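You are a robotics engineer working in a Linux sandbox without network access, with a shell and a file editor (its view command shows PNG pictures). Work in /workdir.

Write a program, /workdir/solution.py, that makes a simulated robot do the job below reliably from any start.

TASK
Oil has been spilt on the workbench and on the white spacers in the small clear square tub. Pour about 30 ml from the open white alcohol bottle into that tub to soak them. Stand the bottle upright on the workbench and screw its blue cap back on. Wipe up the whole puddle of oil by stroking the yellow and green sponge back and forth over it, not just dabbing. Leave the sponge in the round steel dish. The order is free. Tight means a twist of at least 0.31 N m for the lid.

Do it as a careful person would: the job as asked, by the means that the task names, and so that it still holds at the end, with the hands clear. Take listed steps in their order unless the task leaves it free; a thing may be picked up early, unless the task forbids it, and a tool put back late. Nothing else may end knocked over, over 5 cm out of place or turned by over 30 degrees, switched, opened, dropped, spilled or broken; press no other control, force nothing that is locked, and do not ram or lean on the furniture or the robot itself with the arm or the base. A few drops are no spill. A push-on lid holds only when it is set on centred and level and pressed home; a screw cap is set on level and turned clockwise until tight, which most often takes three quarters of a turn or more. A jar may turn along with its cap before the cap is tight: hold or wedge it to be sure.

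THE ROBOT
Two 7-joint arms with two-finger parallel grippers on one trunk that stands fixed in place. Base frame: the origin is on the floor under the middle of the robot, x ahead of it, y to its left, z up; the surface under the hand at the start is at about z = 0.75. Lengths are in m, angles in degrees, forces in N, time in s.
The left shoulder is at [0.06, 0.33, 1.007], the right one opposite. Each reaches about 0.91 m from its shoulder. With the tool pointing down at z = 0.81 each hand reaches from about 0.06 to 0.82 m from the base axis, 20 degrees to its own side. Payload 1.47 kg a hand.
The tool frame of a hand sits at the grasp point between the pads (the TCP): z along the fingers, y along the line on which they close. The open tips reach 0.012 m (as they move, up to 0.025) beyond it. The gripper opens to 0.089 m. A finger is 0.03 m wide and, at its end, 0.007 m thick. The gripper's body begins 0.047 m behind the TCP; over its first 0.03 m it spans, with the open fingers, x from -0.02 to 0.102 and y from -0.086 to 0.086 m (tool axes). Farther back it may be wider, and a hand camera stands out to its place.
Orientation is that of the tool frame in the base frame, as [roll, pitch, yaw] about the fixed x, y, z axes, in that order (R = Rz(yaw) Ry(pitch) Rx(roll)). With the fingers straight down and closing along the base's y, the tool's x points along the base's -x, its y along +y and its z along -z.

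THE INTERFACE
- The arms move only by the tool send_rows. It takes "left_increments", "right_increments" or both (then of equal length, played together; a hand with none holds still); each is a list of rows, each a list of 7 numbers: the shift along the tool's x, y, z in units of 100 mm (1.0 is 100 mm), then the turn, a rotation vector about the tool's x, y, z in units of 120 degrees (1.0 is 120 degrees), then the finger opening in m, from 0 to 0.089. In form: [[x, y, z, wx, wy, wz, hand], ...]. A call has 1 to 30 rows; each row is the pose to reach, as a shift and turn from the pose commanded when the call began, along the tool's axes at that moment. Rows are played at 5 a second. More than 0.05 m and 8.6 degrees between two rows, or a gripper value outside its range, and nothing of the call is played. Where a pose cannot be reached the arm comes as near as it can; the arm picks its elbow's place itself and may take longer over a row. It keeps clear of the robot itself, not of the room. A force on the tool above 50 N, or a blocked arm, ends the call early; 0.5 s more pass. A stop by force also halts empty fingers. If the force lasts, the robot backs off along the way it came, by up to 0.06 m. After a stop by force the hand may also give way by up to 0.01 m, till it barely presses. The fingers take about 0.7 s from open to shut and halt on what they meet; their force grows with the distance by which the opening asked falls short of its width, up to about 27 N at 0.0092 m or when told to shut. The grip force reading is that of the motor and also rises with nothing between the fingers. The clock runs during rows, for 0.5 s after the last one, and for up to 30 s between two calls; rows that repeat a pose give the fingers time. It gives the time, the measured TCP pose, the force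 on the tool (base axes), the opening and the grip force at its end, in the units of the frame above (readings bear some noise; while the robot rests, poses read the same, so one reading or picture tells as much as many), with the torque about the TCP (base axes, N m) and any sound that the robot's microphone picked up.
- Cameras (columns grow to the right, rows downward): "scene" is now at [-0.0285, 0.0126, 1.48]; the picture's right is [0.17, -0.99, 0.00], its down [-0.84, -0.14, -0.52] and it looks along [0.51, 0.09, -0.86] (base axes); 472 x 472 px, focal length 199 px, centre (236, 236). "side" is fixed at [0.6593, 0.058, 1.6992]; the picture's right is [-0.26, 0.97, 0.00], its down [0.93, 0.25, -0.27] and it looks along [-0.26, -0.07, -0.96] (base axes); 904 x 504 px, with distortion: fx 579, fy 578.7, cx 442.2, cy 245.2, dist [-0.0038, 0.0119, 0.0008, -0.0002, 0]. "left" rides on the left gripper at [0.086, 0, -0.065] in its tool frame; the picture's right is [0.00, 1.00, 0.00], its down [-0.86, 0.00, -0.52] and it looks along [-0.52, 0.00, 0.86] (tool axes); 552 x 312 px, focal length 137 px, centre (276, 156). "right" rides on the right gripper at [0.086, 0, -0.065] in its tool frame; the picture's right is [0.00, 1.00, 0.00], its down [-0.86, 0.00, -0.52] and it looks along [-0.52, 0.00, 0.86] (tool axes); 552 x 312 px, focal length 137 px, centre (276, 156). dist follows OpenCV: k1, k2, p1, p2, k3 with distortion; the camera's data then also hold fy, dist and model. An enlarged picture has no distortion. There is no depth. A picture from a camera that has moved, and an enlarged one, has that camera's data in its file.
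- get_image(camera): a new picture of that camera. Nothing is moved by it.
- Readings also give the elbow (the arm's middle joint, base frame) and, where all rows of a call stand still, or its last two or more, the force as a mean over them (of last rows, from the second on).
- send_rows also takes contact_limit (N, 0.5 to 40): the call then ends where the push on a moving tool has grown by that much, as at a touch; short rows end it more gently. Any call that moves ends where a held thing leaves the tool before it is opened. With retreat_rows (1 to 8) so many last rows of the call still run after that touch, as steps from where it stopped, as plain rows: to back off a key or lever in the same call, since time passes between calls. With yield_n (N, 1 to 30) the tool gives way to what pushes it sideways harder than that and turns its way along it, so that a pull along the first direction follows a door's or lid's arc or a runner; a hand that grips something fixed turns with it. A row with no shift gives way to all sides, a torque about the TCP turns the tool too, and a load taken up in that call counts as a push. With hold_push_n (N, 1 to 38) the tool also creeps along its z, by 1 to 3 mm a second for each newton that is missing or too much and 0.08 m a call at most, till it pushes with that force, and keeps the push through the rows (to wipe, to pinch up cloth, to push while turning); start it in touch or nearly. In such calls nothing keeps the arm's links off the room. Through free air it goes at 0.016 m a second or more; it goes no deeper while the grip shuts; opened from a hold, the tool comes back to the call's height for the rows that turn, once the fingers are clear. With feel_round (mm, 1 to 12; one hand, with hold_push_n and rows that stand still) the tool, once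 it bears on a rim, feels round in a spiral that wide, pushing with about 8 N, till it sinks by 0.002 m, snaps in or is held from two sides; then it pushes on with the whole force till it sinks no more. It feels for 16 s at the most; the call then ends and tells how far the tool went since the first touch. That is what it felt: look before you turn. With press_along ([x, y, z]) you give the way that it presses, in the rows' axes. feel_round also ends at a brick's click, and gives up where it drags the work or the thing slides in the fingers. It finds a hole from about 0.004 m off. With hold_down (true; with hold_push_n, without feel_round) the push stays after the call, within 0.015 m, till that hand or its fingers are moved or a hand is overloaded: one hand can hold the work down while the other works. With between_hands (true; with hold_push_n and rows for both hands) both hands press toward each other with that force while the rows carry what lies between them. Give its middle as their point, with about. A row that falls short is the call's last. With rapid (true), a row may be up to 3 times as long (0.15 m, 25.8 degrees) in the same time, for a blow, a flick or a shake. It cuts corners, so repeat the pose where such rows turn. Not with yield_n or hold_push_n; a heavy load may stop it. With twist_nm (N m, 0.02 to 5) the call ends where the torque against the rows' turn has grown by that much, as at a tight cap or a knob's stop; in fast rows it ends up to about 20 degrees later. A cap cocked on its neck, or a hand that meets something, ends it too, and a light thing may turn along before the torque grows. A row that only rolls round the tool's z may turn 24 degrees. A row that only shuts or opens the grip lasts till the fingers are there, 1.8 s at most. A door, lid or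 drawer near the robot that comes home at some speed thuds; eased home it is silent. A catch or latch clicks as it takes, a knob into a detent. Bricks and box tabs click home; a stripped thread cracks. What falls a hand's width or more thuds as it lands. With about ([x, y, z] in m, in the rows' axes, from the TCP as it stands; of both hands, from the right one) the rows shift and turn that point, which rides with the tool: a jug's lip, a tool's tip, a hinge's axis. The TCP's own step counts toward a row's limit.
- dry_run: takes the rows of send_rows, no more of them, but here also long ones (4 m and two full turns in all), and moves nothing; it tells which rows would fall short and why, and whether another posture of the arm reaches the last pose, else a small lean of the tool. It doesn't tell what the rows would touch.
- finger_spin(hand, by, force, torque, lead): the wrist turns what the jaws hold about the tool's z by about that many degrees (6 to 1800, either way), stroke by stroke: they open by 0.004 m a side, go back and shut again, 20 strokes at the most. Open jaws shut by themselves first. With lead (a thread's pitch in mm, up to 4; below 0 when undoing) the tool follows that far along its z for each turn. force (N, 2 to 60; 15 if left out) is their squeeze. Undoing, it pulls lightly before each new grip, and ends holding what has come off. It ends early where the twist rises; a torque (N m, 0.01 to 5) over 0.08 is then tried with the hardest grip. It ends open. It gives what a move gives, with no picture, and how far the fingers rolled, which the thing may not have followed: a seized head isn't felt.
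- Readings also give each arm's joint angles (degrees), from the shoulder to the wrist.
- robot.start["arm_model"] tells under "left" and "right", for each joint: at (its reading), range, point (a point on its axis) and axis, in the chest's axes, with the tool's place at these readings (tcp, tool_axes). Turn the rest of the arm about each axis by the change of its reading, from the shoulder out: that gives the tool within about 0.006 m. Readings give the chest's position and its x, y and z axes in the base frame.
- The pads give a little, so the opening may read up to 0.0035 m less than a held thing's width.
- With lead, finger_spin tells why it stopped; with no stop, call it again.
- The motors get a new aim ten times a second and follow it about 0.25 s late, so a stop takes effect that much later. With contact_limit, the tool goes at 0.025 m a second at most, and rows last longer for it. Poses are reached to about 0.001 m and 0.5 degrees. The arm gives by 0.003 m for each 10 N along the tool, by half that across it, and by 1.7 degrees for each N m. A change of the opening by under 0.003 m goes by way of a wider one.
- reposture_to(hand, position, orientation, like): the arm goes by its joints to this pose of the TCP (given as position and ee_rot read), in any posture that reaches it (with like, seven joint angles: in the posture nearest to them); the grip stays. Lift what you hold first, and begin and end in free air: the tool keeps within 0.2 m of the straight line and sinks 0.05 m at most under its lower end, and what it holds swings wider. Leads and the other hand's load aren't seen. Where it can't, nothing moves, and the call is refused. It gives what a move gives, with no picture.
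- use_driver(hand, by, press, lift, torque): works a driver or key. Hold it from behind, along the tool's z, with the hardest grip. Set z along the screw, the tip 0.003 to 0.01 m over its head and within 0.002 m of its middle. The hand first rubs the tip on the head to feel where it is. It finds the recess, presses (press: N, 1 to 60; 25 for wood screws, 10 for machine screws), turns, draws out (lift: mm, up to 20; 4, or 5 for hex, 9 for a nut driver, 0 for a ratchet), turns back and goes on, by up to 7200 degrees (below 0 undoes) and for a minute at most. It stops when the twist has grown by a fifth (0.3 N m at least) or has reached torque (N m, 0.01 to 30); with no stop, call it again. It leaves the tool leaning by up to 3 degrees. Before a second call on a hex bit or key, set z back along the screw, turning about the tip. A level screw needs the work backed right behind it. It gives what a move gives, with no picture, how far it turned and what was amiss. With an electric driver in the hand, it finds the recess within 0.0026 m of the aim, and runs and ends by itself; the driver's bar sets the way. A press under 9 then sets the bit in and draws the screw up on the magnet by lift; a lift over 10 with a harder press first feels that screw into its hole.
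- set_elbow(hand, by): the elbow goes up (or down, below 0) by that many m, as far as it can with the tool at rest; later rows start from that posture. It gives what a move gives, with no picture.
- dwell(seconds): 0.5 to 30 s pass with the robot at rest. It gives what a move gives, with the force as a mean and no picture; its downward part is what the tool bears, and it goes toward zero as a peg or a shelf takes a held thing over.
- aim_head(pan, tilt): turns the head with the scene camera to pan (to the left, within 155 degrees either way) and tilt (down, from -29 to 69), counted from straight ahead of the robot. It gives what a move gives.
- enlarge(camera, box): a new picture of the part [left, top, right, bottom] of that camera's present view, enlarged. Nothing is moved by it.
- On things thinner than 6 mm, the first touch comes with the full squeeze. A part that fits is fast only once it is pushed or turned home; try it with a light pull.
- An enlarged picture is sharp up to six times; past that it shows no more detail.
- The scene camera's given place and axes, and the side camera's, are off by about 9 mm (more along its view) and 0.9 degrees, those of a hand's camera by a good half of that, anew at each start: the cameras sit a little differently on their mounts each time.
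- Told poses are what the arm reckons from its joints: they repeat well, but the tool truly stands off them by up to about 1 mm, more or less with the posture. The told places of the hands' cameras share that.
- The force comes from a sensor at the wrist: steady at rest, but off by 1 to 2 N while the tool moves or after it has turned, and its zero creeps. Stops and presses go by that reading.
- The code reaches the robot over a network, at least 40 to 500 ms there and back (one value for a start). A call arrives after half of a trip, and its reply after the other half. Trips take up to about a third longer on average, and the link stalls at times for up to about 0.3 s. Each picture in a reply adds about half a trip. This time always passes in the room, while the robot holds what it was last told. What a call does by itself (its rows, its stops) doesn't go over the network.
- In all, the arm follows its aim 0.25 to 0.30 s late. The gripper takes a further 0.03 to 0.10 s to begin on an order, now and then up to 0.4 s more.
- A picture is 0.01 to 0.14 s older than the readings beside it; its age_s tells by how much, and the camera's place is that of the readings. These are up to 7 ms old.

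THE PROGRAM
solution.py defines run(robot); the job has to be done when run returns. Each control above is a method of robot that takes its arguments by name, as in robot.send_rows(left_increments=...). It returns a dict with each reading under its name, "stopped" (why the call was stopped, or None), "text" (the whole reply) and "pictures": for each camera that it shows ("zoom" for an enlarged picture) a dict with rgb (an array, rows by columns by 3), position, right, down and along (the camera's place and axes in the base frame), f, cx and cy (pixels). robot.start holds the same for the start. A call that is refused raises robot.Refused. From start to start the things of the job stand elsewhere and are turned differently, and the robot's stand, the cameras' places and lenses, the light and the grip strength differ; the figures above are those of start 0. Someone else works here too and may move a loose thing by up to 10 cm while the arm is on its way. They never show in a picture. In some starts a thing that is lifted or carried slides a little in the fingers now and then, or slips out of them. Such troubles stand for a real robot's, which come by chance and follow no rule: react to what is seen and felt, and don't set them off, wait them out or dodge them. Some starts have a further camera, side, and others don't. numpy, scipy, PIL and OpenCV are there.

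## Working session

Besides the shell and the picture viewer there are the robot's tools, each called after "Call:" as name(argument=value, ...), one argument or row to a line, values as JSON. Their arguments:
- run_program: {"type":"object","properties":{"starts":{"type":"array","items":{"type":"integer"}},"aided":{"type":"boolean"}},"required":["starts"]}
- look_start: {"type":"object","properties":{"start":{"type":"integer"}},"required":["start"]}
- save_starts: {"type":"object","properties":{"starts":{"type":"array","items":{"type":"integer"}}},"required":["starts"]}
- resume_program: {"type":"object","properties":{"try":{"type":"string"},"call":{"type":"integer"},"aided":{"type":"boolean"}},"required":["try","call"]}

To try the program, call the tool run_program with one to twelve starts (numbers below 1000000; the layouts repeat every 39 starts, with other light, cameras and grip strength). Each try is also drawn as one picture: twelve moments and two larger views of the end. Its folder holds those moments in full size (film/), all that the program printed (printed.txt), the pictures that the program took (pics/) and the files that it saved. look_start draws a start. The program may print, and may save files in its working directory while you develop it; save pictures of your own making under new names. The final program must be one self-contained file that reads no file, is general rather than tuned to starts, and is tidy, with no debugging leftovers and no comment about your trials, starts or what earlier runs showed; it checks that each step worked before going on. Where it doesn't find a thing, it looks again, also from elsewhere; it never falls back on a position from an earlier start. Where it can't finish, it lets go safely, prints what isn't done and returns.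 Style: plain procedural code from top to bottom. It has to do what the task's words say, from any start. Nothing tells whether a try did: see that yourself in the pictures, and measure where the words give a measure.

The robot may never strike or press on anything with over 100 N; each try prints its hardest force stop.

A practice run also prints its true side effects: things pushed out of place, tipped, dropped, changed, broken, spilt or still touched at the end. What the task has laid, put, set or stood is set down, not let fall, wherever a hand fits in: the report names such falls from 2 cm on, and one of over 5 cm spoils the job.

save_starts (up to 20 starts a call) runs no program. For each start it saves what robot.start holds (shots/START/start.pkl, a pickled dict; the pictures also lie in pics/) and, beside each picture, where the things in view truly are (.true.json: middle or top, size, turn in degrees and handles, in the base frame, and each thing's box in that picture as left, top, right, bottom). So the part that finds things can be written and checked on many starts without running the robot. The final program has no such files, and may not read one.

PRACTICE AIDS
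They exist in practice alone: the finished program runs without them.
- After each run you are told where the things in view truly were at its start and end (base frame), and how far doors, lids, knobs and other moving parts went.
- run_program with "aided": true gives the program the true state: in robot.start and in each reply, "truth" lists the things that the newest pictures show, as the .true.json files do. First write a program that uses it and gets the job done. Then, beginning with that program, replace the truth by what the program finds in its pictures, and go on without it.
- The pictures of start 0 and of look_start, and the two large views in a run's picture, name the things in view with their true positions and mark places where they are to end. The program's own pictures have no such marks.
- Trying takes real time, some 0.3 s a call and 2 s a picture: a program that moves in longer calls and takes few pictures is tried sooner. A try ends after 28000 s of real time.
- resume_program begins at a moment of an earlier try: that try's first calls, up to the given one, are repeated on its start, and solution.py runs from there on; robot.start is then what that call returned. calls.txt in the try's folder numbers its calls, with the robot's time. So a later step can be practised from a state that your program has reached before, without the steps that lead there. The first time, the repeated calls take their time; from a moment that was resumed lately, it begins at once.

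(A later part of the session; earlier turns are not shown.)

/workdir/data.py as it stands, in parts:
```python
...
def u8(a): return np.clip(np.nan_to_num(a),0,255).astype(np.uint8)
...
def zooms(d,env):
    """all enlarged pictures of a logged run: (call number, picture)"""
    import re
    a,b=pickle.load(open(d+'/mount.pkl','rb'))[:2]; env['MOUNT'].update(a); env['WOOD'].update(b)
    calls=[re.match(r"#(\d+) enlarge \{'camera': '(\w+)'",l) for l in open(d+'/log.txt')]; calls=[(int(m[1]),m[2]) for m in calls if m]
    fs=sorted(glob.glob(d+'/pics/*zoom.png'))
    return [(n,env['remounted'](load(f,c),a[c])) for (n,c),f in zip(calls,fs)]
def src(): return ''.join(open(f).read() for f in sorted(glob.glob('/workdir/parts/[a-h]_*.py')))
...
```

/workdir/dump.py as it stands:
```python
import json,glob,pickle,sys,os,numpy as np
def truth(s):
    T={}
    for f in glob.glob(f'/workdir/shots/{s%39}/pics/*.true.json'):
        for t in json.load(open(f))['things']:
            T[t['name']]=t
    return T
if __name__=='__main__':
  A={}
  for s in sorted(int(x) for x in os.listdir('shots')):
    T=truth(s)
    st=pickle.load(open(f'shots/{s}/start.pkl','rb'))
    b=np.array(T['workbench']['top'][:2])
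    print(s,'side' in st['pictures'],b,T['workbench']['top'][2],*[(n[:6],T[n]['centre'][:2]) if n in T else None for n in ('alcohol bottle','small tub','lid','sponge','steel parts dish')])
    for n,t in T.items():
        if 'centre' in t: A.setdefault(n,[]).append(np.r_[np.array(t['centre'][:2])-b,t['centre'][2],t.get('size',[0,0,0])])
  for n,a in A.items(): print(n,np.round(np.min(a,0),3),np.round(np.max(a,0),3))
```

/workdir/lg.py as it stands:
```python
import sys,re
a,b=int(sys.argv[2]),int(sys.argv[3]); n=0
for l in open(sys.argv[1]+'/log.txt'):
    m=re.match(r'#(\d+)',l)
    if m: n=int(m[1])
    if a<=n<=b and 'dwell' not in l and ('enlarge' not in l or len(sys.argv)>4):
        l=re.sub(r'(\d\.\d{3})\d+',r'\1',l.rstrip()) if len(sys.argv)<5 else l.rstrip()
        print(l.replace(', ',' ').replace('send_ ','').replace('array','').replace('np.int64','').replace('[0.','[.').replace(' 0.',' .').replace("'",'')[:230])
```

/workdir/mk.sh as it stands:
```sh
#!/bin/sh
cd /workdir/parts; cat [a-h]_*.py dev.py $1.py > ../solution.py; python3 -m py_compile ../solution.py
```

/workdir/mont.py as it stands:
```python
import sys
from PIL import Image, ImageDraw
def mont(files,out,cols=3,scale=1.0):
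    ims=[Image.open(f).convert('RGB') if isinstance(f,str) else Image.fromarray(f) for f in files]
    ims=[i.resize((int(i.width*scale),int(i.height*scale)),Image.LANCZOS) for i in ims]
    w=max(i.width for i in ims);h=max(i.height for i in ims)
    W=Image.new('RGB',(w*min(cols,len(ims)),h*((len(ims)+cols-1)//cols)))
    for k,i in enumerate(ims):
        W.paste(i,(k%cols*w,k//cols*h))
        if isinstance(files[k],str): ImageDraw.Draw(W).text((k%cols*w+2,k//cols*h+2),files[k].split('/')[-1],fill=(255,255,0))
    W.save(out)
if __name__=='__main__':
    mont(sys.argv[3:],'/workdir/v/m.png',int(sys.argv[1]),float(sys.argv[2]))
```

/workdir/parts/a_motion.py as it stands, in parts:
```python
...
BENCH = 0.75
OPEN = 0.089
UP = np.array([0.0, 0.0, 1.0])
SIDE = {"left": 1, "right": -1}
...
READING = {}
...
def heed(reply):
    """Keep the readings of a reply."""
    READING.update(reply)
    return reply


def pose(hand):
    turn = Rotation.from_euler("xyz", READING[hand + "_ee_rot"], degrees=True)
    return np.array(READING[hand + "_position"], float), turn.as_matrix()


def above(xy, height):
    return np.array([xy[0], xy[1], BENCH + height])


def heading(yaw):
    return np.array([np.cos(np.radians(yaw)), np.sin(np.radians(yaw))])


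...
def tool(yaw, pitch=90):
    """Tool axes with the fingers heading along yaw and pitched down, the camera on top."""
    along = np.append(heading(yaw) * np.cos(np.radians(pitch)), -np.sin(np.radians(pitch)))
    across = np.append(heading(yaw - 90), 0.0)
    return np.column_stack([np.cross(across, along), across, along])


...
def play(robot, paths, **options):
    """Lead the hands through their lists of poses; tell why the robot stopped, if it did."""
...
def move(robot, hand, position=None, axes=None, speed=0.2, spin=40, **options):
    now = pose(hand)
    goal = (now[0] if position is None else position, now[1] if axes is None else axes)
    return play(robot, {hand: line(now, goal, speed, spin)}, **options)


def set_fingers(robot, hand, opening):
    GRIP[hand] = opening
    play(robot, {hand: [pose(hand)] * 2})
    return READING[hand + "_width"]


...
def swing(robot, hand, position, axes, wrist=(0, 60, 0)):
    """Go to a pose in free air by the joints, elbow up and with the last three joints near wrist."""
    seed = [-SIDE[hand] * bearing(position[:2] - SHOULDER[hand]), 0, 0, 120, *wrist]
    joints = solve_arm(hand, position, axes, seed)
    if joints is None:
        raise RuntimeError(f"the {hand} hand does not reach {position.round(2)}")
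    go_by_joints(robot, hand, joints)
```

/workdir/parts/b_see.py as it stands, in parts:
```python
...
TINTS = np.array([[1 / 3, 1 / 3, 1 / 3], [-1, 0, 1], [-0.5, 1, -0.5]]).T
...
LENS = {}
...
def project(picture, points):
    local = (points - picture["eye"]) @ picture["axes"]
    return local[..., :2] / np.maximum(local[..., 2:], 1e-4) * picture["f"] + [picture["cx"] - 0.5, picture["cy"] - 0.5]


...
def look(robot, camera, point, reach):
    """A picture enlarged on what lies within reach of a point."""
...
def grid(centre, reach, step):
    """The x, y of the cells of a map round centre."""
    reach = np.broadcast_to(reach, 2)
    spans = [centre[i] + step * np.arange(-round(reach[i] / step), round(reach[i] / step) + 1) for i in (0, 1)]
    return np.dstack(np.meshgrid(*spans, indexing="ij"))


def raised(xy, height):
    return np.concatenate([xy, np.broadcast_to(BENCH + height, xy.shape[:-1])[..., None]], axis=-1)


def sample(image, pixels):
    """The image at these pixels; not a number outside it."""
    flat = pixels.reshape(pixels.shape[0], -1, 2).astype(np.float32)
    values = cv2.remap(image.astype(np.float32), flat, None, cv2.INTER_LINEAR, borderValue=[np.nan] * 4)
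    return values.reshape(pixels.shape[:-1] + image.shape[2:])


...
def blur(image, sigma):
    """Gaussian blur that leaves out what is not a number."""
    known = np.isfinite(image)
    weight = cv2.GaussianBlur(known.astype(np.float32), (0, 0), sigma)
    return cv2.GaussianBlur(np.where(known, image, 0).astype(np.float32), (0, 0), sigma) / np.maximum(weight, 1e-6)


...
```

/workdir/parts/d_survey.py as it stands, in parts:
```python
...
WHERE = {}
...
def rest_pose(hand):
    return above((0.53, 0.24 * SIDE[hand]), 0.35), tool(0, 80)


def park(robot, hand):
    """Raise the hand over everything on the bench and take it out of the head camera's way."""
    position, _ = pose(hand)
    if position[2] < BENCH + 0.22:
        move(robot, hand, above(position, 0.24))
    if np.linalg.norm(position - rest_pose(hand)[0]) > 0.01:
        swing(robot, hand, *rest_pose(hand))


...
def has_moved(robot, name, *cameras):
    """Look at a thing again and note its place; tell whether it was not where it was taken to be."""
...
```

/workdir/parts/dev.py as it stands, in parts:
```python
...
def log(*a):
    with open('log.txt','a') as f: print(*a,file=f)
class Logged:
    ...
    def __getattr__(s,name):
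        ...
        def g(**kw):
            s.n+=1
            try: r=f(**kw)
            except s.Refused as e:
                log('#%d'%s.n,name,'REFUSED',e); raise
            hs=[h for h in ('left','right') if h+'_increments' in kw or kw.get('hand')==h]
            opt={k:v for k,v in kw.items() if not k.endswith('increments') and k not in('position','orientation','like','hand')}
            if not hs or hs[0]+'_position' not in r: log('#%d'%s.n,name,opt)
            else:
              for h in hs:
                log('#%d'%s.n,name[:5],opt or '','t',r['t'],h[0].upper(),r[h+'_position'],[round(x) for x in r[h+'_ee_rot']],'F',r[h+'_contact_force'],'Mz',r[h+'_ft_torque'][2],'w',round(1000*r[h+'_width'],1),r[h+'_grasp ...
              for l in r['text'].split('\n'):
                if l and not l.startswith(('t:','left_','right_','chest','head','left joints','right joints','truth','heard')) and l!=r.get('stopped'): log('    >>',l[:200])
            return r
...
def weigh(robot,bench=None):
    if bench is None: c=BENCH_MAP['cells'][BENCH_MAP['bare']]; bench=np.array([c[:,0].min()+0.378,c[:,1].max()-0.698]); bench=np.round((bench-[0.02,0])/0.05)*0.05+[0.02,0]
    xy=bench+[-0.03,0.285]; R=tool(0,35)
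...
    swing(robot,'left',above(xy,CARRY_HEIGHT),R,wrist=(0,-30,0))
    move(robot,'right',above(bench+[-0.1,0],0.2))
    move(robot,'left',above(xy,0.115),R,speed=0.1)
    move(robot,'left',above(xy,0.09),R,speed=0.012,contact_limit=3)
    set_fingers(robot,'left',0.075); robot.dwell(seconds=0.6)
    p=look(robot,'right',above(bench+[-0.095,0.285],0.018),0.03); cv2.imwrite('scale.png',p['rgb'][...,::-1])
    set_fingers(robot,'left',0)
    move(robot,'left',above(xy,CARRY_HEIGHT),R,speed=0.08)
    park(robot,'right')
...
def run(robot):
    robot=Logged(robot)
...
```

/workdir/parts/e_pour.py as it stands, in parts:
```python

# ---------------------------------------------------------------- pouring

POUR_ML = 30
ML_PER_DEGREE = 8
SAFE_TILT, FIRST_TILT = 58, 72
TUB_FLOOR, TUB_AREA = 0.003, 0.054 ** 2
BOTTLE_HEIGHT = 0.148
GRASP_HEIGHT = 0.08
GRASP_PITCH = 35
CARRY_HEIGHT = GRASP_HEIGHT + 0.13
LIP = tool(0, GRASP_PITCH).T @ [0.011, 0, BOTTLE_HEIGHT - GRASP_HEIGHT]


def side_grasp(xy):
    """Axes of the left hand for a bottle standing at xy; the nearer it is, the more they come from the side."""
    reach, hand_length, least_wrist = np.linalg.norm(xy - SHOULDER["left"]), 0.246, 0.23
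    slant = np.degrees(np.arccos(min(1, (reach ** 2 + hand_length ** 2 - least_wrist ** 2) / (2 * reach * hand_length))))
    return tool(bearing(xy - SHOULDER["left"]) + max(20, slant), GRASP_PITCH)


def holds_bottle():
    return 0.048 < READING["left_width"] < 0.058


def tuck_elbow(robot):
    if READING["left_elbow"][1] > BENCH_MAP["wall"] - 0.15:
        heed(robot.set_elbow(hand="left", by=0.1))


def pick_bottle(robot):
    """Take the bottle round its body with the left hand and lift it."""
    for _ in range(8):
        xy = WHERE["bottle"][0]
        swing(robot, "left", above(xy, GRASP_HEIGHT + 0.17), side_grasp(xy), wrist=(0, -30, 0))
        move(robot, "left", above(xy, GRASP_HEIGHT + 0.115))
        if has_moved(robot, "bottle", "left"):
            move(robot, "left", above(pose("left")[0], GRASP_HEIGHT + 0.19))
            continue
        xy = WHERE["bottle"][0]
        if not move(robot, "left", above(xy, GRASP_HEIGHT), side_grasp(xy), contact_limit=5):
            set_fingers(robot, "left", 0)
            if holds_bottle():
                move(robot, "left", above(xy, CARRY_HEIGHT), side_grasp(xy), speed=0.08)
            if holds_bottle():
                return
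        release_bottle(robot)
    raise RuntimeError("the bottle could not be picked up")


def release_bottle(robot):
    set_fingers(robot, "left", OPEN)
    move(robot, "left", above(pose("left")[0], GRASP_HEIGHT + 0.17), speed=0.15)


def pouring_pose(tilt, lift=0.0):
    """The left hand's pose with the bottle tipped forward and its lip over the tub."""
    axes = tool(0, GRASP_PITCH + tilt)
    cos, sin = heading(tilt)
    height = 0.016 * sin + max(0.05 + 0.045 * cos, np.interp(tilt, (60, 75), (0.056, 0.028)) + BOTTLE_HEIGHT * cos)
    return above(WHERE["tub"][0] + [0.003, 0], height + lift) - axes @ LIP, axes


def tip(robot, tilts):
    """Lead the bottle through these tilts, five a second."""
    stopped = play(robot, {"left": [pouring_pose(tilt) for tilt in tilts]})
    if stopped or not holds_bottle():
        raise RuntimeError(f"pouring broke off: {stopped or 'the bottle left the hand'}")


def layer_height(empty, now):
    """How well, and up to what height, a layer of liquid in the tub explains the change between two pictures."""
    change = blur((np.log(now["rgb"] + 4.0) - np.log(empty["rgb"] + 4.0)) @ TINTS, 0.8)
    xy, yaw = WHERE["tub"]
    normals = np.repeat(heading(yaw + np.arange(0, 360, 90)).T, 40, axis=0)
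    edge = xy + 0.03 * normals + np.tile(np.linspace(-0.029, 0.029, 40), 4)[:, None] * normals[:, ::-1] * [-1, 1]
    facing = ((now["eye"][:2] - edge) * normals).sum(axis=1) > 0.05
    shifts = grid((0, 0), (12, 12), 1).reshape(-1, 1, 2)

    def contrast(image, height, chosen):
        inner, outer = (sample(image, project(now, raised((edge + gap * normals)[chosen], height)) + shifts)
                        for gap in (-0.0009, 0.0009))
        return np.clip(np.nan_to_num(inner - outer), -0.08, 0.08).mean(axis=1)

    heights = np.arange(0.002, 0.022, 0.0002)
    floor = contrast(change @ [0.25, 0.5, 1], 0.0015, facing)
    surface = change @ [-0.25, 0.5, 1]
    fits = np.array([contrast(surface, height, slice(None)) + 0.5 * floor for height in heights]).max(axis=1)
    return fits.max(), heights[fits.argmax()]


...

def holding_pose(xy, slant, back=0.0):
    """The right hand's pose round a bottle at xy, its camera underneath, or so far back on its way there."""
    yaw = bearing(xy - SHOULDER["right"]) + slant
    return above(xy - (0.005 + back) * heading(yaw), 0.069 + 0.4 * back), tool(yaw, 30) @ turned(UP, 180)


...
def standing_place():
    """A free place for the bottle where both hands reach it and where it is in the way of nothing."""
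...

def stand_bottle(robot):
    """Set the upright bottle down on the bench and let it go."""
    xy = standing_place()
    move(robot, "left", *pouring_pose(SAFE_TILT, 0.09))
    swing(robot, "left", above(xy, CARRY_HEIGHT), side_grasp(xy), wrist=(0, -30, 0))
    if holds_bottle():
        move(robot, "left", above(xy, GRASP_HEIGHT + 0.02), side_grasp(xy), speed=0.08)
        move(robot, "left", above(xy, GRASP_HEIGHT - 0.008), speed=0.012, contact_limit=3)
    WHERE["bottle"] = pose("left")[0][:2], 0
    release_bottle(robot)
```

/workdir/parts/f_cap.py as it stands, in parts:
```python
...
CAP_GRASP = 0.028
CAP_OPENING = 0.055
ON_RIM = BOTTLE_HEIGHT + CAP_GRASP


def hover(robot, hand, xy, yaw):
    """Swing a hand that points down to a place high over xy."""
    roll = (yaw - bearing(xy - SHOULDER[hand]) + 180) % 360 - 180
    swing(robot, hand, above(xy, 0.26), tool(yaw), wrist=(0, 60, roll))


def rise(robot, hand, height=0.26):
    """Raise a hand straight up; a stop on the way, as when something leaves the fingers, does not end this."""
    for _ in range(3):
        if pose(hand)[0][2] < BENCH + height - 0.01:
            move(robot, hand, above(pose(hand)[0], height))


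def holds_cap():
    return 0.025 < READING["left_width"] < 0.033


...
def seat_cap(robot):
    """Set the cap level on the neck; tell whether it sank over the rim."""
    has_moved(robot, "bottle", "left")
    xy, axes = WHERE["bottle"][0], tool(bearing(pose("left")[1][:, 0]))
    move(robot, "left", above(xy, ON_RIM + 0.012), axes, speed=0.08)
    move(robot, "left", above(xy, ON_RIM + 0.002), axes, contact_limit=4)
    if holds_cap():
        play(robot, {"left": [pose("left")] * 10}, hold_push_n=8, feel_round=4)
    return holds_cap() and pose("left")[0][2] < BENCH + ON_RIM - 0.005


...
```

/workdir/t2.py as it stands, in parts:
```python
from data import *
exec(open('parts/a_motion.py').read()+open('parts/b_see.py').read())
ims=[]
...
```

View /workdir/v/m.png

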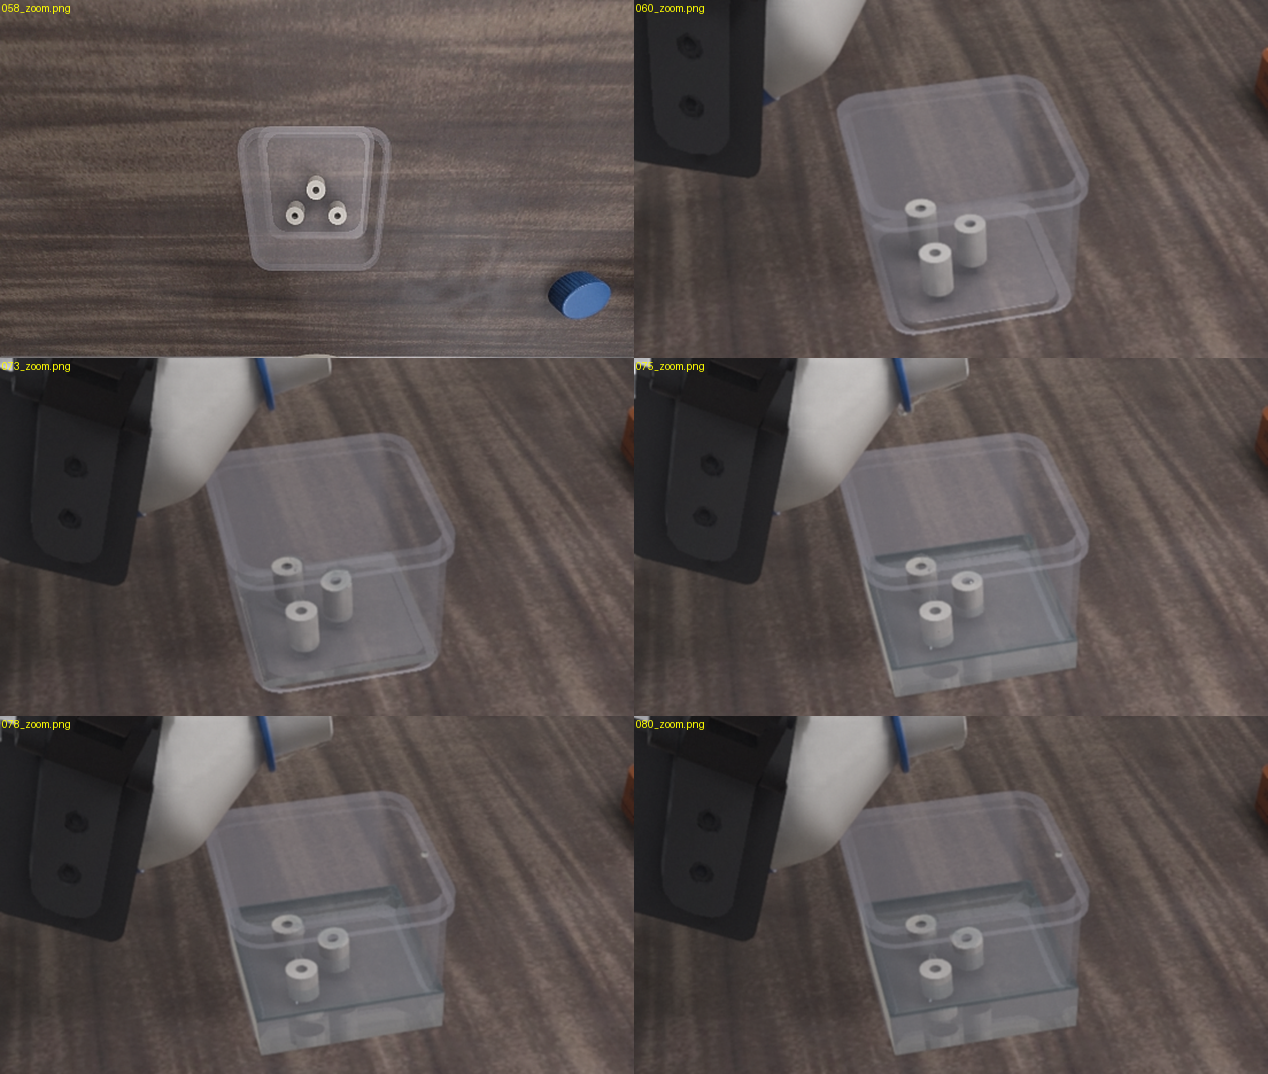

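```bash
cd /workdir && cat > t9.py <<'E'
from data import *
exec(src())
out=[]
for d,ref,last,w in (('013_start4',42,85,([.435,.431],61)),('013_start9',38,81,([.520,.322],49)),('018_start3',50,66,([.529,.269],0))):
    Z=dict((n,p) for n,p in zooms('runs/'+d,globals()) if p['camera']=='right' and n<=last)
    e,now=Z[ref],Z[max(Z)]; WHERE['tub']=np.array(w[0]),w[1]
    f,h=layer_height(e,now); print(d,max(Z),f,h,now['eye'],now['f'])
    ch=blur((np.log(now["rgb"] + 4.0) - np.log(e["rgb"] + 4.0)) @ TINTS, 0.8)
    for im in (u8(now['rgb']*1.5),u8(128+np.dstack([ch@[-0.25,0.5,1]]*3)*700)):
        c=project(now,above(w[0],0.008)).astype(int); o=c-[130,85]
        im=cv2.resize(np.pad(im,((0,60),(0,0),(0,0)))[o[1]:o[1]+170,o[0]:o[0]+260],None,fx=2.4,fy=2.4,interpolation=cv2.INTER_CUBIC)
        for z,col in ((0.0015,(255,0,0)),(h,(0,255,0))):
            for k in range(4):
                q=(project(now,above(w[0]+0.03*2**.5*heading(w[1]+45+90*k),z))-o+0.5)*2.4
                cv2.circle(im,tuple(int(v) for v in q),2,col,-1)
        out.append(im)
mont(out,'v/m.png',2)
E
python3 t9.py
```

```text
013_start4 85 0.102102116 0.015600000000000006 [0.3869 0.1729 0.9339] 722.8
013_start9 81 0.09526742 0.015000000000000006 [0.4744 0.0794 0.9245] 718.5
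018_start3 66 0.09857707 0.012600000000000005 [0.4841 0.0198 0.9293] 718.5
```

View /workdir/v/m.png

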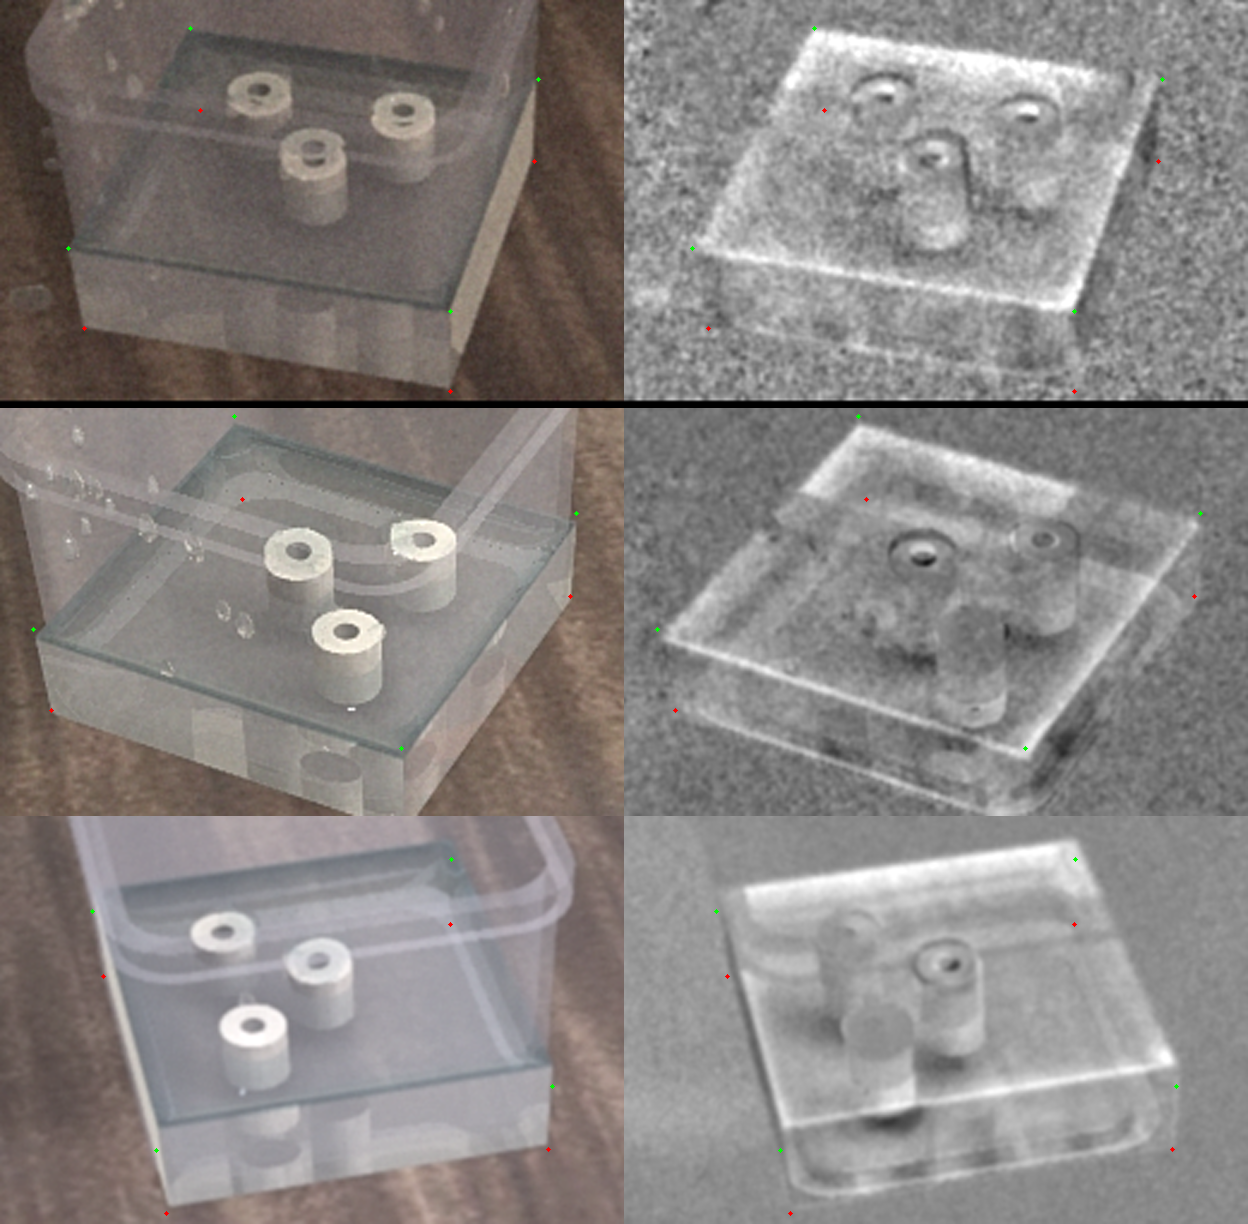

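```bash
cd /workdir && cat > parts/s3.py <<'E'
def main(robot):
    heed(robot.start); LENS.update(robot.start['pictures'])
    xy=np.array([0.53,0.15]); bench=np.array([0.77,-0.1]); WHERE['tub']=np.array([0.5,0.42]),0
    swing(robot,'right',*rest_pose('right'))
    swing(robot,'left',above(xy,0.25),side_grasp(xy),wrist=(0,-30,0))
    move(robot,'left',above(xy,0.08)); set_fingers(robot,'left',0)
    robot.get_image(camera='left')
    move(robot,'left',above(xy,CARRY_HEIGHT),speed=0.08)
    swing(robot,'left',*pouring_pose(58,0.09))
    for a,b in ((58,84),(84,86),(86,88),(88,90),(90,110),(110,130)):
        play(robot,{'left':[pouring_pose(t,0.09) for t in np.linspace(a,b,12)]}); robot.dwell(seconds=4)
    play(robot,{'left':[pouring_pose(t,0.09) for t in np.linspace(130,58,20)]})
    robot.get_image(camera='left')
    weigh(robot,bench)
    robot.get_image(camera='left')
E
./mk.sh s3
```

```text
(no output)
```

Call:
run_program(
  starts=[3],
  aided=true,
)

```text
start 3: the program ran to its end; ended at 93 s after 39 calls; force stops 0; side effects: alcohol tipped; spilled 140 ml or g; alcohol is still touched; something was spilt; picture: runs/019_start3/film.png
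truly, at the start (base frame, m): alcohol bottle middle [0.53, 0.15, 0.824], turned -90.0 degrees; small tub middle [0.53, 0.27, 0.771], turned -90.0 degrees; workbench top [0.77, -0.1, 0.75], turned -90.0 degrees; sponge middle [0.51, -0.15, 0.766]; steel parts dish middle [0.64, -0.12, 0.765], turned -90.0 degrees; nylon spacer middle [0.518, 0.258, 0.76], turned -90.0 degrees; nylon spacer middle [0.518, 0.282, 0.76], turned -90.0 degrees; lid middle [0.46, 0.09, 0.758], turned -90.0 degrees; nylon spacer middle [0.532, 0.27, 0.76], turned -90.0 degrees; bench scale tare button middle [0.674, 0.13, 0.769], slid to -0.0 (shut 0.0, open 0.002); pack checker middle [0.716, 0.322, 0.769], turned -90.0 degrees
truly, at the end (base frame, m): alcohol bottle middle [0.432, 0.42, 0.961], turned -84.0 degrees; small tub middle [0.53, 0.27, 0.771], turned -90.0 degrees; workbench top [0.77, -0.1, 0.75], turned -90.0 degrees; sponge middle [0.51, -0.15, 0.766]; steel parts dish middle [0.64, -0.12, 0.765], turned -90.0 degrees; nylon spacer middle [0.518, 0.282, 0.76], turned -90.0 degrees; nylon spacer middle [0.532, 0.27, 0.76], turned -90.0 degrees; nylon spacer middle [0.518, 0.258, 0.76], turned -90.0 degrees; checker button middle [0.682, 0.322, 0.768], slid to -0.0 (shut 0.0, open 0.002); charger switch middle [0.742, 0.413, 0.772], slid to 0.0 (shut 0.0, open 0.01); pack checker middle [0.716, 0.322, 0.769], turned -90.0 degrees; wire offcut middle [0.685, -0.26, 0.751], turned -69.0 degrees; pack charger middle [0.761, 0.45, 0.769], turned -90.0 degrees; lid middle [0.46, 0.09, 0.758], turned -90.0 degrees; green motor driver board middle [0.75, -0.255, 0.775], turned -90.0 degrees; wire offcut middle [0.714, -0.176, 0.751], turned -33.0 degrees
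truly, parts that move: bench scale tare button slides from 0 (shut) to 2 (open) mm: -0 at the start, -0 to -0 on the way, -0 at the end; sprung jaw of the board holder slides from 0 (shut) to 14 (open) mm: 3.8 at the start, 3.8 to 3.8 on the way, 3.8 at the end; rotary tool switch slides from 0 (shut) to 10 (open) mm: 0 at the start, 0 to 0 on the way, 0 at the end; top drawer unit drawer slides from 0 (shut) to 455 (open) mm: 0 at the start, 0 to 0 on the way, 0 at the end; checker button slides from 0 (shut) to 2 (open) mm: -0 at the start, -0 to -0 on the way, -0 at the end; charger switch slides from 0 (shut) to 10 (open) mm: 0 at the start, 0 to 0 on the way, 0 at the end
```

```bash
cd /workdir && python3 mont.py 2 1 runs/019_start3/scale.png $(ls runs/019_start3/pics/*left.png | tail -3); python3 lg.py runs/019_start3 1 40 | cut -c1-120 | sed -n '4,8p;24,40p'
```

```text
#4  t 10.3 L [.531 .149 .830] [180 -55 -1] F [-0.3 .0 -0.1] Mz .0 w 53.6 27.9 q [17 29 22 145 44 -57 -15]
#5 get_image {camera: left}
#6  t 13.2 L [.529 .148 .959] [180 -55 -1] F [-0.2 .1 -2.3] Mz -0.02 w 53.6 28.1 q [20 3 23 142 72 -37 -40]
#7 reposture_to REFUSED it found no way there; nothing moved
#8 reposture_to REFUSED it found no way there; nothing moved
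#30 {contact_limit: 3} t 81.0 L [.740 .184 .848] [180 -55 0] F [.0 .1 .5] Mz -0.02 w 52.4 23.2 q [17 42 6 107 41 -30 -28
#31  t 82.2 L [.740 .184 .848] [180 -55 0] F [-0.2 .1 .1] Mz .0 w 75.2 .0 q [17 42 6 107 41 -30 -28]
#34  t 85.1 L [.739 .185 .849] [180 -55 0] F [.0 -0.1 .1] Mz .01 w 52.4 28.1 q [17 41 5 107 42 -30 -28]
#35  t 87.5 L [.740 .184 .96] [-180 -55 0] F [.0 -0.1 -0.7] Mz .01 w 52.1 27.3 q [45 31 -26 105 67 -11 -42]
#36  t 88.7 R [.669 -0.100 .990] [-180 -10 0] F [-2.7 5.4 -6.4] Mz -0.06 w 88.7 .0 q [19 28 3 77 -6 65 24]
#37 repos  t 90.3 R [.530 -0.239 1.099] [180 -10 0] F [-2.7 5.4 -5.6] Mz -0.07 w 88.7 .1 q [11 -8 0 106 -2 71 12]
#38 repos  t 93.3 L [.438 .419 .961] [180 3 0] F [-0.3 .2 .0] Mz .0 w 52.1 27.1 q [-12 -12 0 130 0 65 -12]
#39 get_image {camera: left}
```

View /workdir/v/m.png

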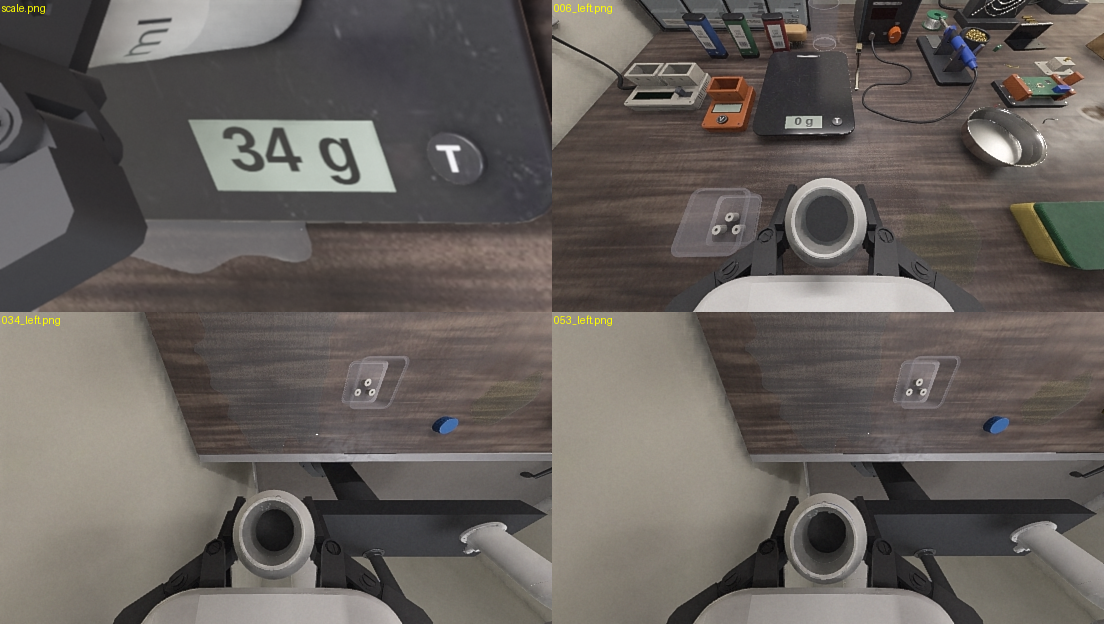

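```bash
cd /workdir && cat > t7.py <<'E'
from data import *
exec(src())
def layer(empty,now,mode,w=(-0.25,0.5,1)):
    view=blur(np.log(now["rgb"] + 4.0) @ TINTS, 0.8)
    change=view-blur(np.log(empty["rgb"] + 4.0) @ TINTS, 0.8) if mode else view
    xy, yaw = WHERE["tub"]
    normals = np.repeat(heading(yaw + np.arange(0, 360, 90)).T, 40, axis=0)
    edge = xy + 0.0295 * normals + np.tile(np.linspace(-0.029, 0.029, 40), 4)[:, None] * normals[:, ::-1] * [-1, 1]
    facing = ((now["eye"][:2] - edge) * normals).sum(axis=1) > 0.05
    shifts = grid((0, 0), (14, 14), 1).reshape(-1, 1, 2)
    def contrast(image, height, chosen, g, c):
        inner, outer = (sample(image, project(now, raised((edge + gap * normals)[chosen], height)) + shifts) for gap in (-g, g))
        return np.clip(np.nan_to_num(inner - outer), -c, c).mean(axis=1)
    depths = np.arange(0.0006, 0.022, 0.0002)
    floor = contrast(view @ [0.25, 0.5, 1], 0.0015, facing,0.0009,0.15)
    surface = change @ w
    tops = np.array([contrast(surface, d+0.0015, slice(None),0.0009,0.08) for d in depths])
    i,j=np.unravel_index((tops+0.5*floor).argmax(),tops.shape)
    return '%4.1f %.3f %.3f %s'%(depths[i]/0.00038,tops[i,j],floor[j],shifts[j][0])
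for d,first,w,sel in (('013_start4',42,([.435,.431],61),(1,5,7,9,10,12,14,17,18)),('013_start9',38,([.520,.322],49),(1,7,9,10,12,14,17,18)),('018_start3',50,([.529,.269],0),(1,4,5,6,7,8))):
    Z=[(n,p) for n,p in zooms(f'runs/{d}',globals()) if n>=first and p['camera']=='right']
    WHERE['tub']=np.array(w[0]),w[1]
    for k in sel:
        print(d,k,layer(Z[0][1],Z[k][1],1).ljust(26),'|',layer(Z[0][1],Z[k][1],0).ljust(26),'|',layer(Z[0][1],Z[k][1],0,(-0.25,0.25,1)))
E
python3 t7.py
```

```text
013_start4 1  4.7 0.004 0.133 [0 0]     |  3.7 0.005 0.133 [0 0]     |  4.7 0.003 0.130 [-1  0]
013_start4 5 11.1 0.007 0.133 [0 0]     | 26.3 0.001 0.133 [0 0]     | 25.8 -0.001 0.133 [0 0]
013_start4 7  5.8 0.008 0.134 [0 0]     |  4.2 0.006 0.134 [0 0]     |  4.7 0.003 0.129 [-1  0]
013_start4 9 35.3 0.011 0.133 [0 0]     | 32.1 0.008 0.133 [0 0]     | 24.2 0.007 0.130 [-1  0]
013_start4 10 21.6 0.057 0.150 [-1  0]   | 21.6 0.058 0.150 [-1  0]   | 21.6 0.052 0.150 [-1  0]
013_start4 12 25.3 0.062 0.148 [-1  1]   | 25.3 0.065 0.148 [-1  1]   | 25.3 0.058 0.148 [-1  1]
013_start4 14 33.7 0.061 0.149 [-1  0]   | 33.7 0.061 0.149 [-1  0]   | 33.7 0.053 0.149 [-1  0]
013_start4 17 36.3 0.062 0.150 [-1  0]   | 36.3 0.064 0.150 [-1  0]   | 36.3 0.056 0.150 [-1  0]
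013_start4 18 36.3 0.061 0.150 [-1  0]   | 36.3 0.064 0.150 [-1  0]   | 36.3 0.055 0.150 [-1  0]
013_start9 1  3.7 0.003 0.134 [0 1]     |  4.2 0.009 0.131 [-1  2]   |  5.3 0.010 0.131 [-1  2]
013_start9 7  4.2 0.003 0.132 [0 1]     |  4.2 0.010 0.128 [-1  2]   |  5.3 0.011 0.128 [-1  2]
013_start9 9  5.3 0.018 0.132 [1 2]     |  4.2 0.020 0.134 [0 1]     |  4.2 0.017 0.134 [0 1]
013_start9 10 23.2 0.052 0.147 [0 3]     | 23.2 0.051 0.147 [0 3]     | 22.6 0.041 0.147 [0 3]
013_start9 12 23.7 0.051 0.148 [0 3]     | 23.7 0.050 0.148 [0 3]     | 23.7 0.040 0.148 [0 3]
013_start9 14 31.6 0.039 0.147 [0 3]     | 31.6 0.040 0.147 [0 3]     | 31.1 0.033 0.147 [0 3]
013_start9 17 33.7 0.047 0.147 [0 3]     | 34.2 0.050 0.147 [0 3]     | 33.7 0.042 0.147 [0 3]
013_start9 18 34.2 0.049 0.146 [0 3]     | 34.2 0.052 0.146 [0 3]     | 34.2 0.043 0.146 [0 3]
018_start3 1 12.6 0.002 0.125 [ 8 -3]   |  3.7 0.014 0.125 [-6 -1]   |  3.7 0.016 0.125 [-7 -1]
018_start3 4 10.5 0.006 0.125 [ 8 -3]   |  4.2 0.016 0.125 [ 8 -3]   |  4.2 0.017 0.125 [ 8 -3]
018_start3 5  4.7 0.009 0.125 [ 6 -3]   |  4.2 0.022 0.125 [ 7 -3]   |  4.2 0.021 0.125 [ 7 -3]
018_start3 6 25.3 0.065 0.139 [ 2 -2]   | 25.3 0.067 0.139 [ 2 -2]   | 25.3 0.059 0.139 [ 1 -2]
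018_start3 7 31.6 0.067 0.143 [ 2 -2]   | 31.6 0.069 0.143 [ 2 -2]   | 31.6 0.060 0.143 [ 2 -2]
018_start3 8 35.8 0.068 0.142 [ 2 -2]   | 35.8 0.070 0.142 [ 2 -2]   | 35.8 0.061 0.142 [ 2 -2]
```

```bash
cd /workdir && python3 - <<'E'
p='parts/e_pour.py'; s=open(p).read()
mid=s[s.index('def holding_pose'):s.index('def stand_bottle')]
s='''

# ---------------------------------------------------------------- pouring

POUR_ML = 30
ML_PER_DEGREE = 8
ML_PER_METRE = 2630
SAFE_TILT, FIRST_TILT, LAST_TILT, TILT_STEP = 58, 76, 102, 1.2
BOTTLE_HEIGHT = 0.148
GRASP_HEIGHT = 0.08
GRASP_PITCH = 35
CARRY_HEIGHT = GRASP_HEIGHT + 0.11
LIP = tool(0, GRASP_PITCH).T @ [0.011, 0, BOTTLE_HEIGHT - GRASP_HEIGHT]


'''+s[s.index('def side_grasp'):s.index('def pick_bottle')]+'''def release_bottle(robot):
    """Lower the bottle till it stands, even where it hangs by its neck; then let go and rise."""
    xy = pose("left")[0][:2]
    if holds_bottle():
        move(robot, "left", above(xy, GRASP_HEIGHT + 0.03), speed=0.08)
    if 0.01 < READING["left_width"] < 0.06:
        move(robot, "left", above(xy, GRASP_HEIGHT - 0.008), speed=0.012, contact_limit=3)
    WHERE["bottle"] = xy, 0
    set_fingers(robot, "left", OPEN)
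    rise(robot, "left")


def pick_bottle(robot):
    """Take the bottle round its body with the left hand and lift it."""
    for _ in range(8):
        xy = WHERE["bottle"][0]
        swing(robot, "left", above(xy, HIGH), side_grasp(xy), wrist=(0, -30, 0))
        move(robot, "left", above(xy, GRASP_HEIGHT + 0.115))
        if has_moved(robot, "bottle", "left"):
            rise(robot, "left")
            continue
        xy = WHERE["bottle"][0]
        if not move(robot, "left", above(xy, GRASP_HEIGHT), side_grasp(xy), contact_limit=5):
            set_fingers(robot, "left", 0)
            if holds_bottle():
                move(robot, "left", above(xy, CARRY_HEIGHT), side_grasp(xy), speed=0.06)
            if holds_bottle():
                return
        release_bottle(robot)
    raise RuntimeError("the bottle could not be picked up")


def pouring_pose(tilt, lift=0.0):
    """The left hand's pose with the bottle tipped forward and its lip over the tub."""
    axes = tool(0, GRASP_PITCH + tilt)
    cos, sin = heading(tilt)
    height = 0.016 * sin + max(0.05 + 0.045 * cos, np.interp(tilt, (60, 75), (0.056, 0.028)) + BOTTLE_HEIGHT * cos)
    return above(WHERE["tub"][0] + [0.002, 0], height + lift) - axes @ LIP, axes


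def tip(robot, tilts):
    """Lead the bottle through these tilts, five a second; tell whether that went unhindered."""
    return not play(robot, {"left": [pouring_pose(tilt) for tilt in tilts]}) and holds_bottle()


def watch_tub(robot):
    """Bring the right hand's camera low beside the tub."""
    beside = WHERE["tub"][0] - 0.24 * heading(80)
    swing(robot, "right", above(beside, 0.16), tool(75, 30), wrist=(-30, -30, 0))
    move(robot, "right", above(beside, 0.07), tool(75, 30))


def gauge(picture):
    """The millilitres in the tub, from the edges of the layer's foot and surface; None where the tub has gone."""
    view = blur(np.log(picture["rgb"] + 4.0) @ TINTS, 0.8)
    xy, yaw = WHERE["tub"]
    normals = np.repeat(heading(yaw + np.arange(0, 360, 90)).T, 40, axis=0)
    edge = xy + 0.0295 * normals + np.tile(np.linspace(-0.029, 0.029, 40), 4)[:, None] * normals[:, ::-1] * [-1, 1]
    facing = ((picture["eye"][:2] - edge) * normals).sum(axis=1) > 0.05
    shifts = grid((0, 0), 14, 1).reshape(-1, 1, 2)

    def contrast(image, depth, chosen, most):
        inner, outer = (sample(image, project(picture, raised((edge + gap * normals)[chosen], 0.0015 + depth)) + shifts)
                        for gap in (-0.0009, 0.0009))
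        return np.clip(np.nan_to_num(inner - outer), -most, most).mean(axis=1)

    depths = np.arange(0.003, 0.025, 0.0002)
    lighter, darker = view @ [0.25, 0.5, 1], view @ [-0.25, 0.5, 1]
    foot = contrast(lighter, 0, facing, 0.15)
    surface = np.array([contrast(darker, depth, slice(None), 0.08) for depth in depths])
    depth, shift = np.unravel_index((surface + 0.5 * foot).argmax(), surface.shape)
    log('  gauge %.1f %.3f %.3f' % (ML_PER_METRE * depths[depth], surface[depth, shift], foot[shift]), shifts[shift])
    if foot[shift] < 0.07:
        return None
    return ML_PER_METRE * depths[depth] if surface[depth, shift] > 0.03 else 0


def pour_in_spurts(robot):
    """Tip the bottle for a second at a time, as far as the layer in the tub still calls for; give its last measure."""
    rest, tilt, poured = SAFE_TILT, FIRST_TILT, 0
    while poured < POUR_ML - 2.5 and tilt < LAST_TILT:
        spurt = tilt - np.r_[4.5, 3, 1.8, 0.7, np.zeros(6), 1.5, 3.5, 5, 6, 6, 6]
        unhindered = tip(robot, np.r_[np.arange(rest + 1, tilt - 6, 2), spurt])
        rest = tilt - 6
        amount = gauge(look(robot, "right", above(WHERE["tub"][0], 0.02), 0.05)) if unhindered else None
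        log('POUR tilt %.1f' % tilt, amount)
        if amount is None:
            return None
        gain, poured = np.clip(amount - poured, 0, TILT_STEP * ML_PER_DEGREE), max(amount, poured)
        tilt += min(TILT_STEP, (gain + 1.6 * (POUR_ML - poured - gain)) / ML_PER_DEGREE)
    return poured


def pour(robot):
    """Pour into the tub, wherever it is by then; give the millilitres, or None where the grip on the bottle failed."""
    for _ in range(5):
        swing(robot, "left", *pouring_pose(SAFE_TILT, 0.07))
        if not holds_bottle():
            return None
        move(robot, "left", *pouring_pose(SAFE_TILT))
        if has_moved(robot, "tub", "left"):
            rise(robot, "left", CARRY_HEIGHT)
            continue
        watch_tub(robot)
        poured = None if has_moved(robot, "tub", "left") else pour_in_spurts(robot)
        stop_pouring(robot)
        if poured is not None or not holds_bottle():
            return poured
    raise RuntimeError("the tub does not stay where it is seen")


def stop_pouring(robot):
    """Lift the bottle, tipping it back, and take the watching hand away."""
    move(robot, "left", above(pose("left")[0], CARRY_HEIGHT), pouring_pose(SAFE_TILT)[1], speed=0.06)
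    park(robot, "right")


'''+mid+'''def stand_bottle(robot):
    """Bring the bottle upright to a free place on the bench and leave it there."""
    if READING["left_width"] > 0.01:
        xy = standing_place()
        swing(robot, "left", above(xy, CARRY_HEIGHT), side_grasp(xy), wrist=(0, -30, 0))
    release_bottle(robot)


def soak_spacers(robot):
    """Pour the alcohol into the tub and stand the bottle on the bench."""
    for _ in range(3):
        pick_bottle(robot)
        poured = pour(robot)
        stand_bottle(robot)
        if poured is not None:
            if abs(poured - POUR_ML) > 0.25 * POUR_ML:
                raise RuntimeError(f"the tub shows {poured:.0f} ml")
            return
    raise RuntimeError("the bottle keeps sliding out of the hand")
'''
s=s.replace(s[s.index('def tuck_elbow'):s.index('def release_bottle')],'')
open(p,'w').write(s)

p='parts/f_cap.py'; s=open(p).read()
hov=s[s.index('def hover'):s.index('def holds_cap')]
s=s.replace(hov,'')
s=s.replace('''    move(robot, "left", above(xy, ON_RIM + 0.002), axes, contact_limit=4)
    if holds_cap():
        play(robot, {"left": [pose("left")] * 10}, hold_push_n=8, feel_round=4)
    return holds_cap() and pose("left")[0][2] < BENCH + ON_RIM - 0.005
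''','''    move(robot, "left", above(xy, ON_RIM - 0.012), axes, speed=0.008, contact_limit=3)
    if holds_cap() and pose("left")[0][2] > BENCH + SEATED:
        play(robot, {"left": [pose("left")] * 10}, hold_push_n=8, feel_round=4)
    return holds_cap() and pose("left")[0][2] < BENCH + SEATED
''').replace('ON_RIM = BOTTLE_HEIGHT + CAP_GRASP\n','ON_RIM = BOTTLE_HEIGHT + CAP_GRASP\nSEATED = ON_RIM - 0.005\n')
open(p,'w').write(s)
p='parts/a_motion.py'; s=open(p).read()
s+='\n\n'+hov.rstrip().replace('0.26','HIGH').replace('wrist=(0, 60, roll)','wrist=(0, 60, SIDE[hand] * roll)')+'\n'
s=s.replace('OPEN = 0.089\n','HIGH = 0.25\nOPEN = 0.089\n')
open(p,'w').write(s)
p='parts/d_survey.py'; s=open(p).read()
s=s.replace('''    position, _ = pose(hand)
    if position[2] < BENCH + 0.22:
        move(robot, hand, above(position, 0.24))
    if np.linalg.norm(position - rest_pose(hand)[0]) > 0.01:
''','''    rise(robot, hand)
    if np.linalg.norm(pose(hand)[0] - rest_pose(hand)[0]) > 0.01:
''')
open(p,'w').write(s)
p='parts/dev.py'; s=open(p).read()
s=s.replace("    move(robot,'left',*pouring_pose(SAFE_TILT,0.09))\n","").replace("    swing(robot,'left',*pouring_pose(SAFE_TILT,0.09))\n","").replace("above(xy,CARRY_HEIGHT),R,","above(xy,0.21),R,")
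s=s.replace("(r.get('stopped') or '')[:110]","'EL %.2f'%r['left_elbow'][1] if r['left_elbow'][1]>0.42 else '',(r.get('stopped') or '')[:110]")
open(p,'w').write(s)
E
./mk.sh s4
```

```text
(no output)
```

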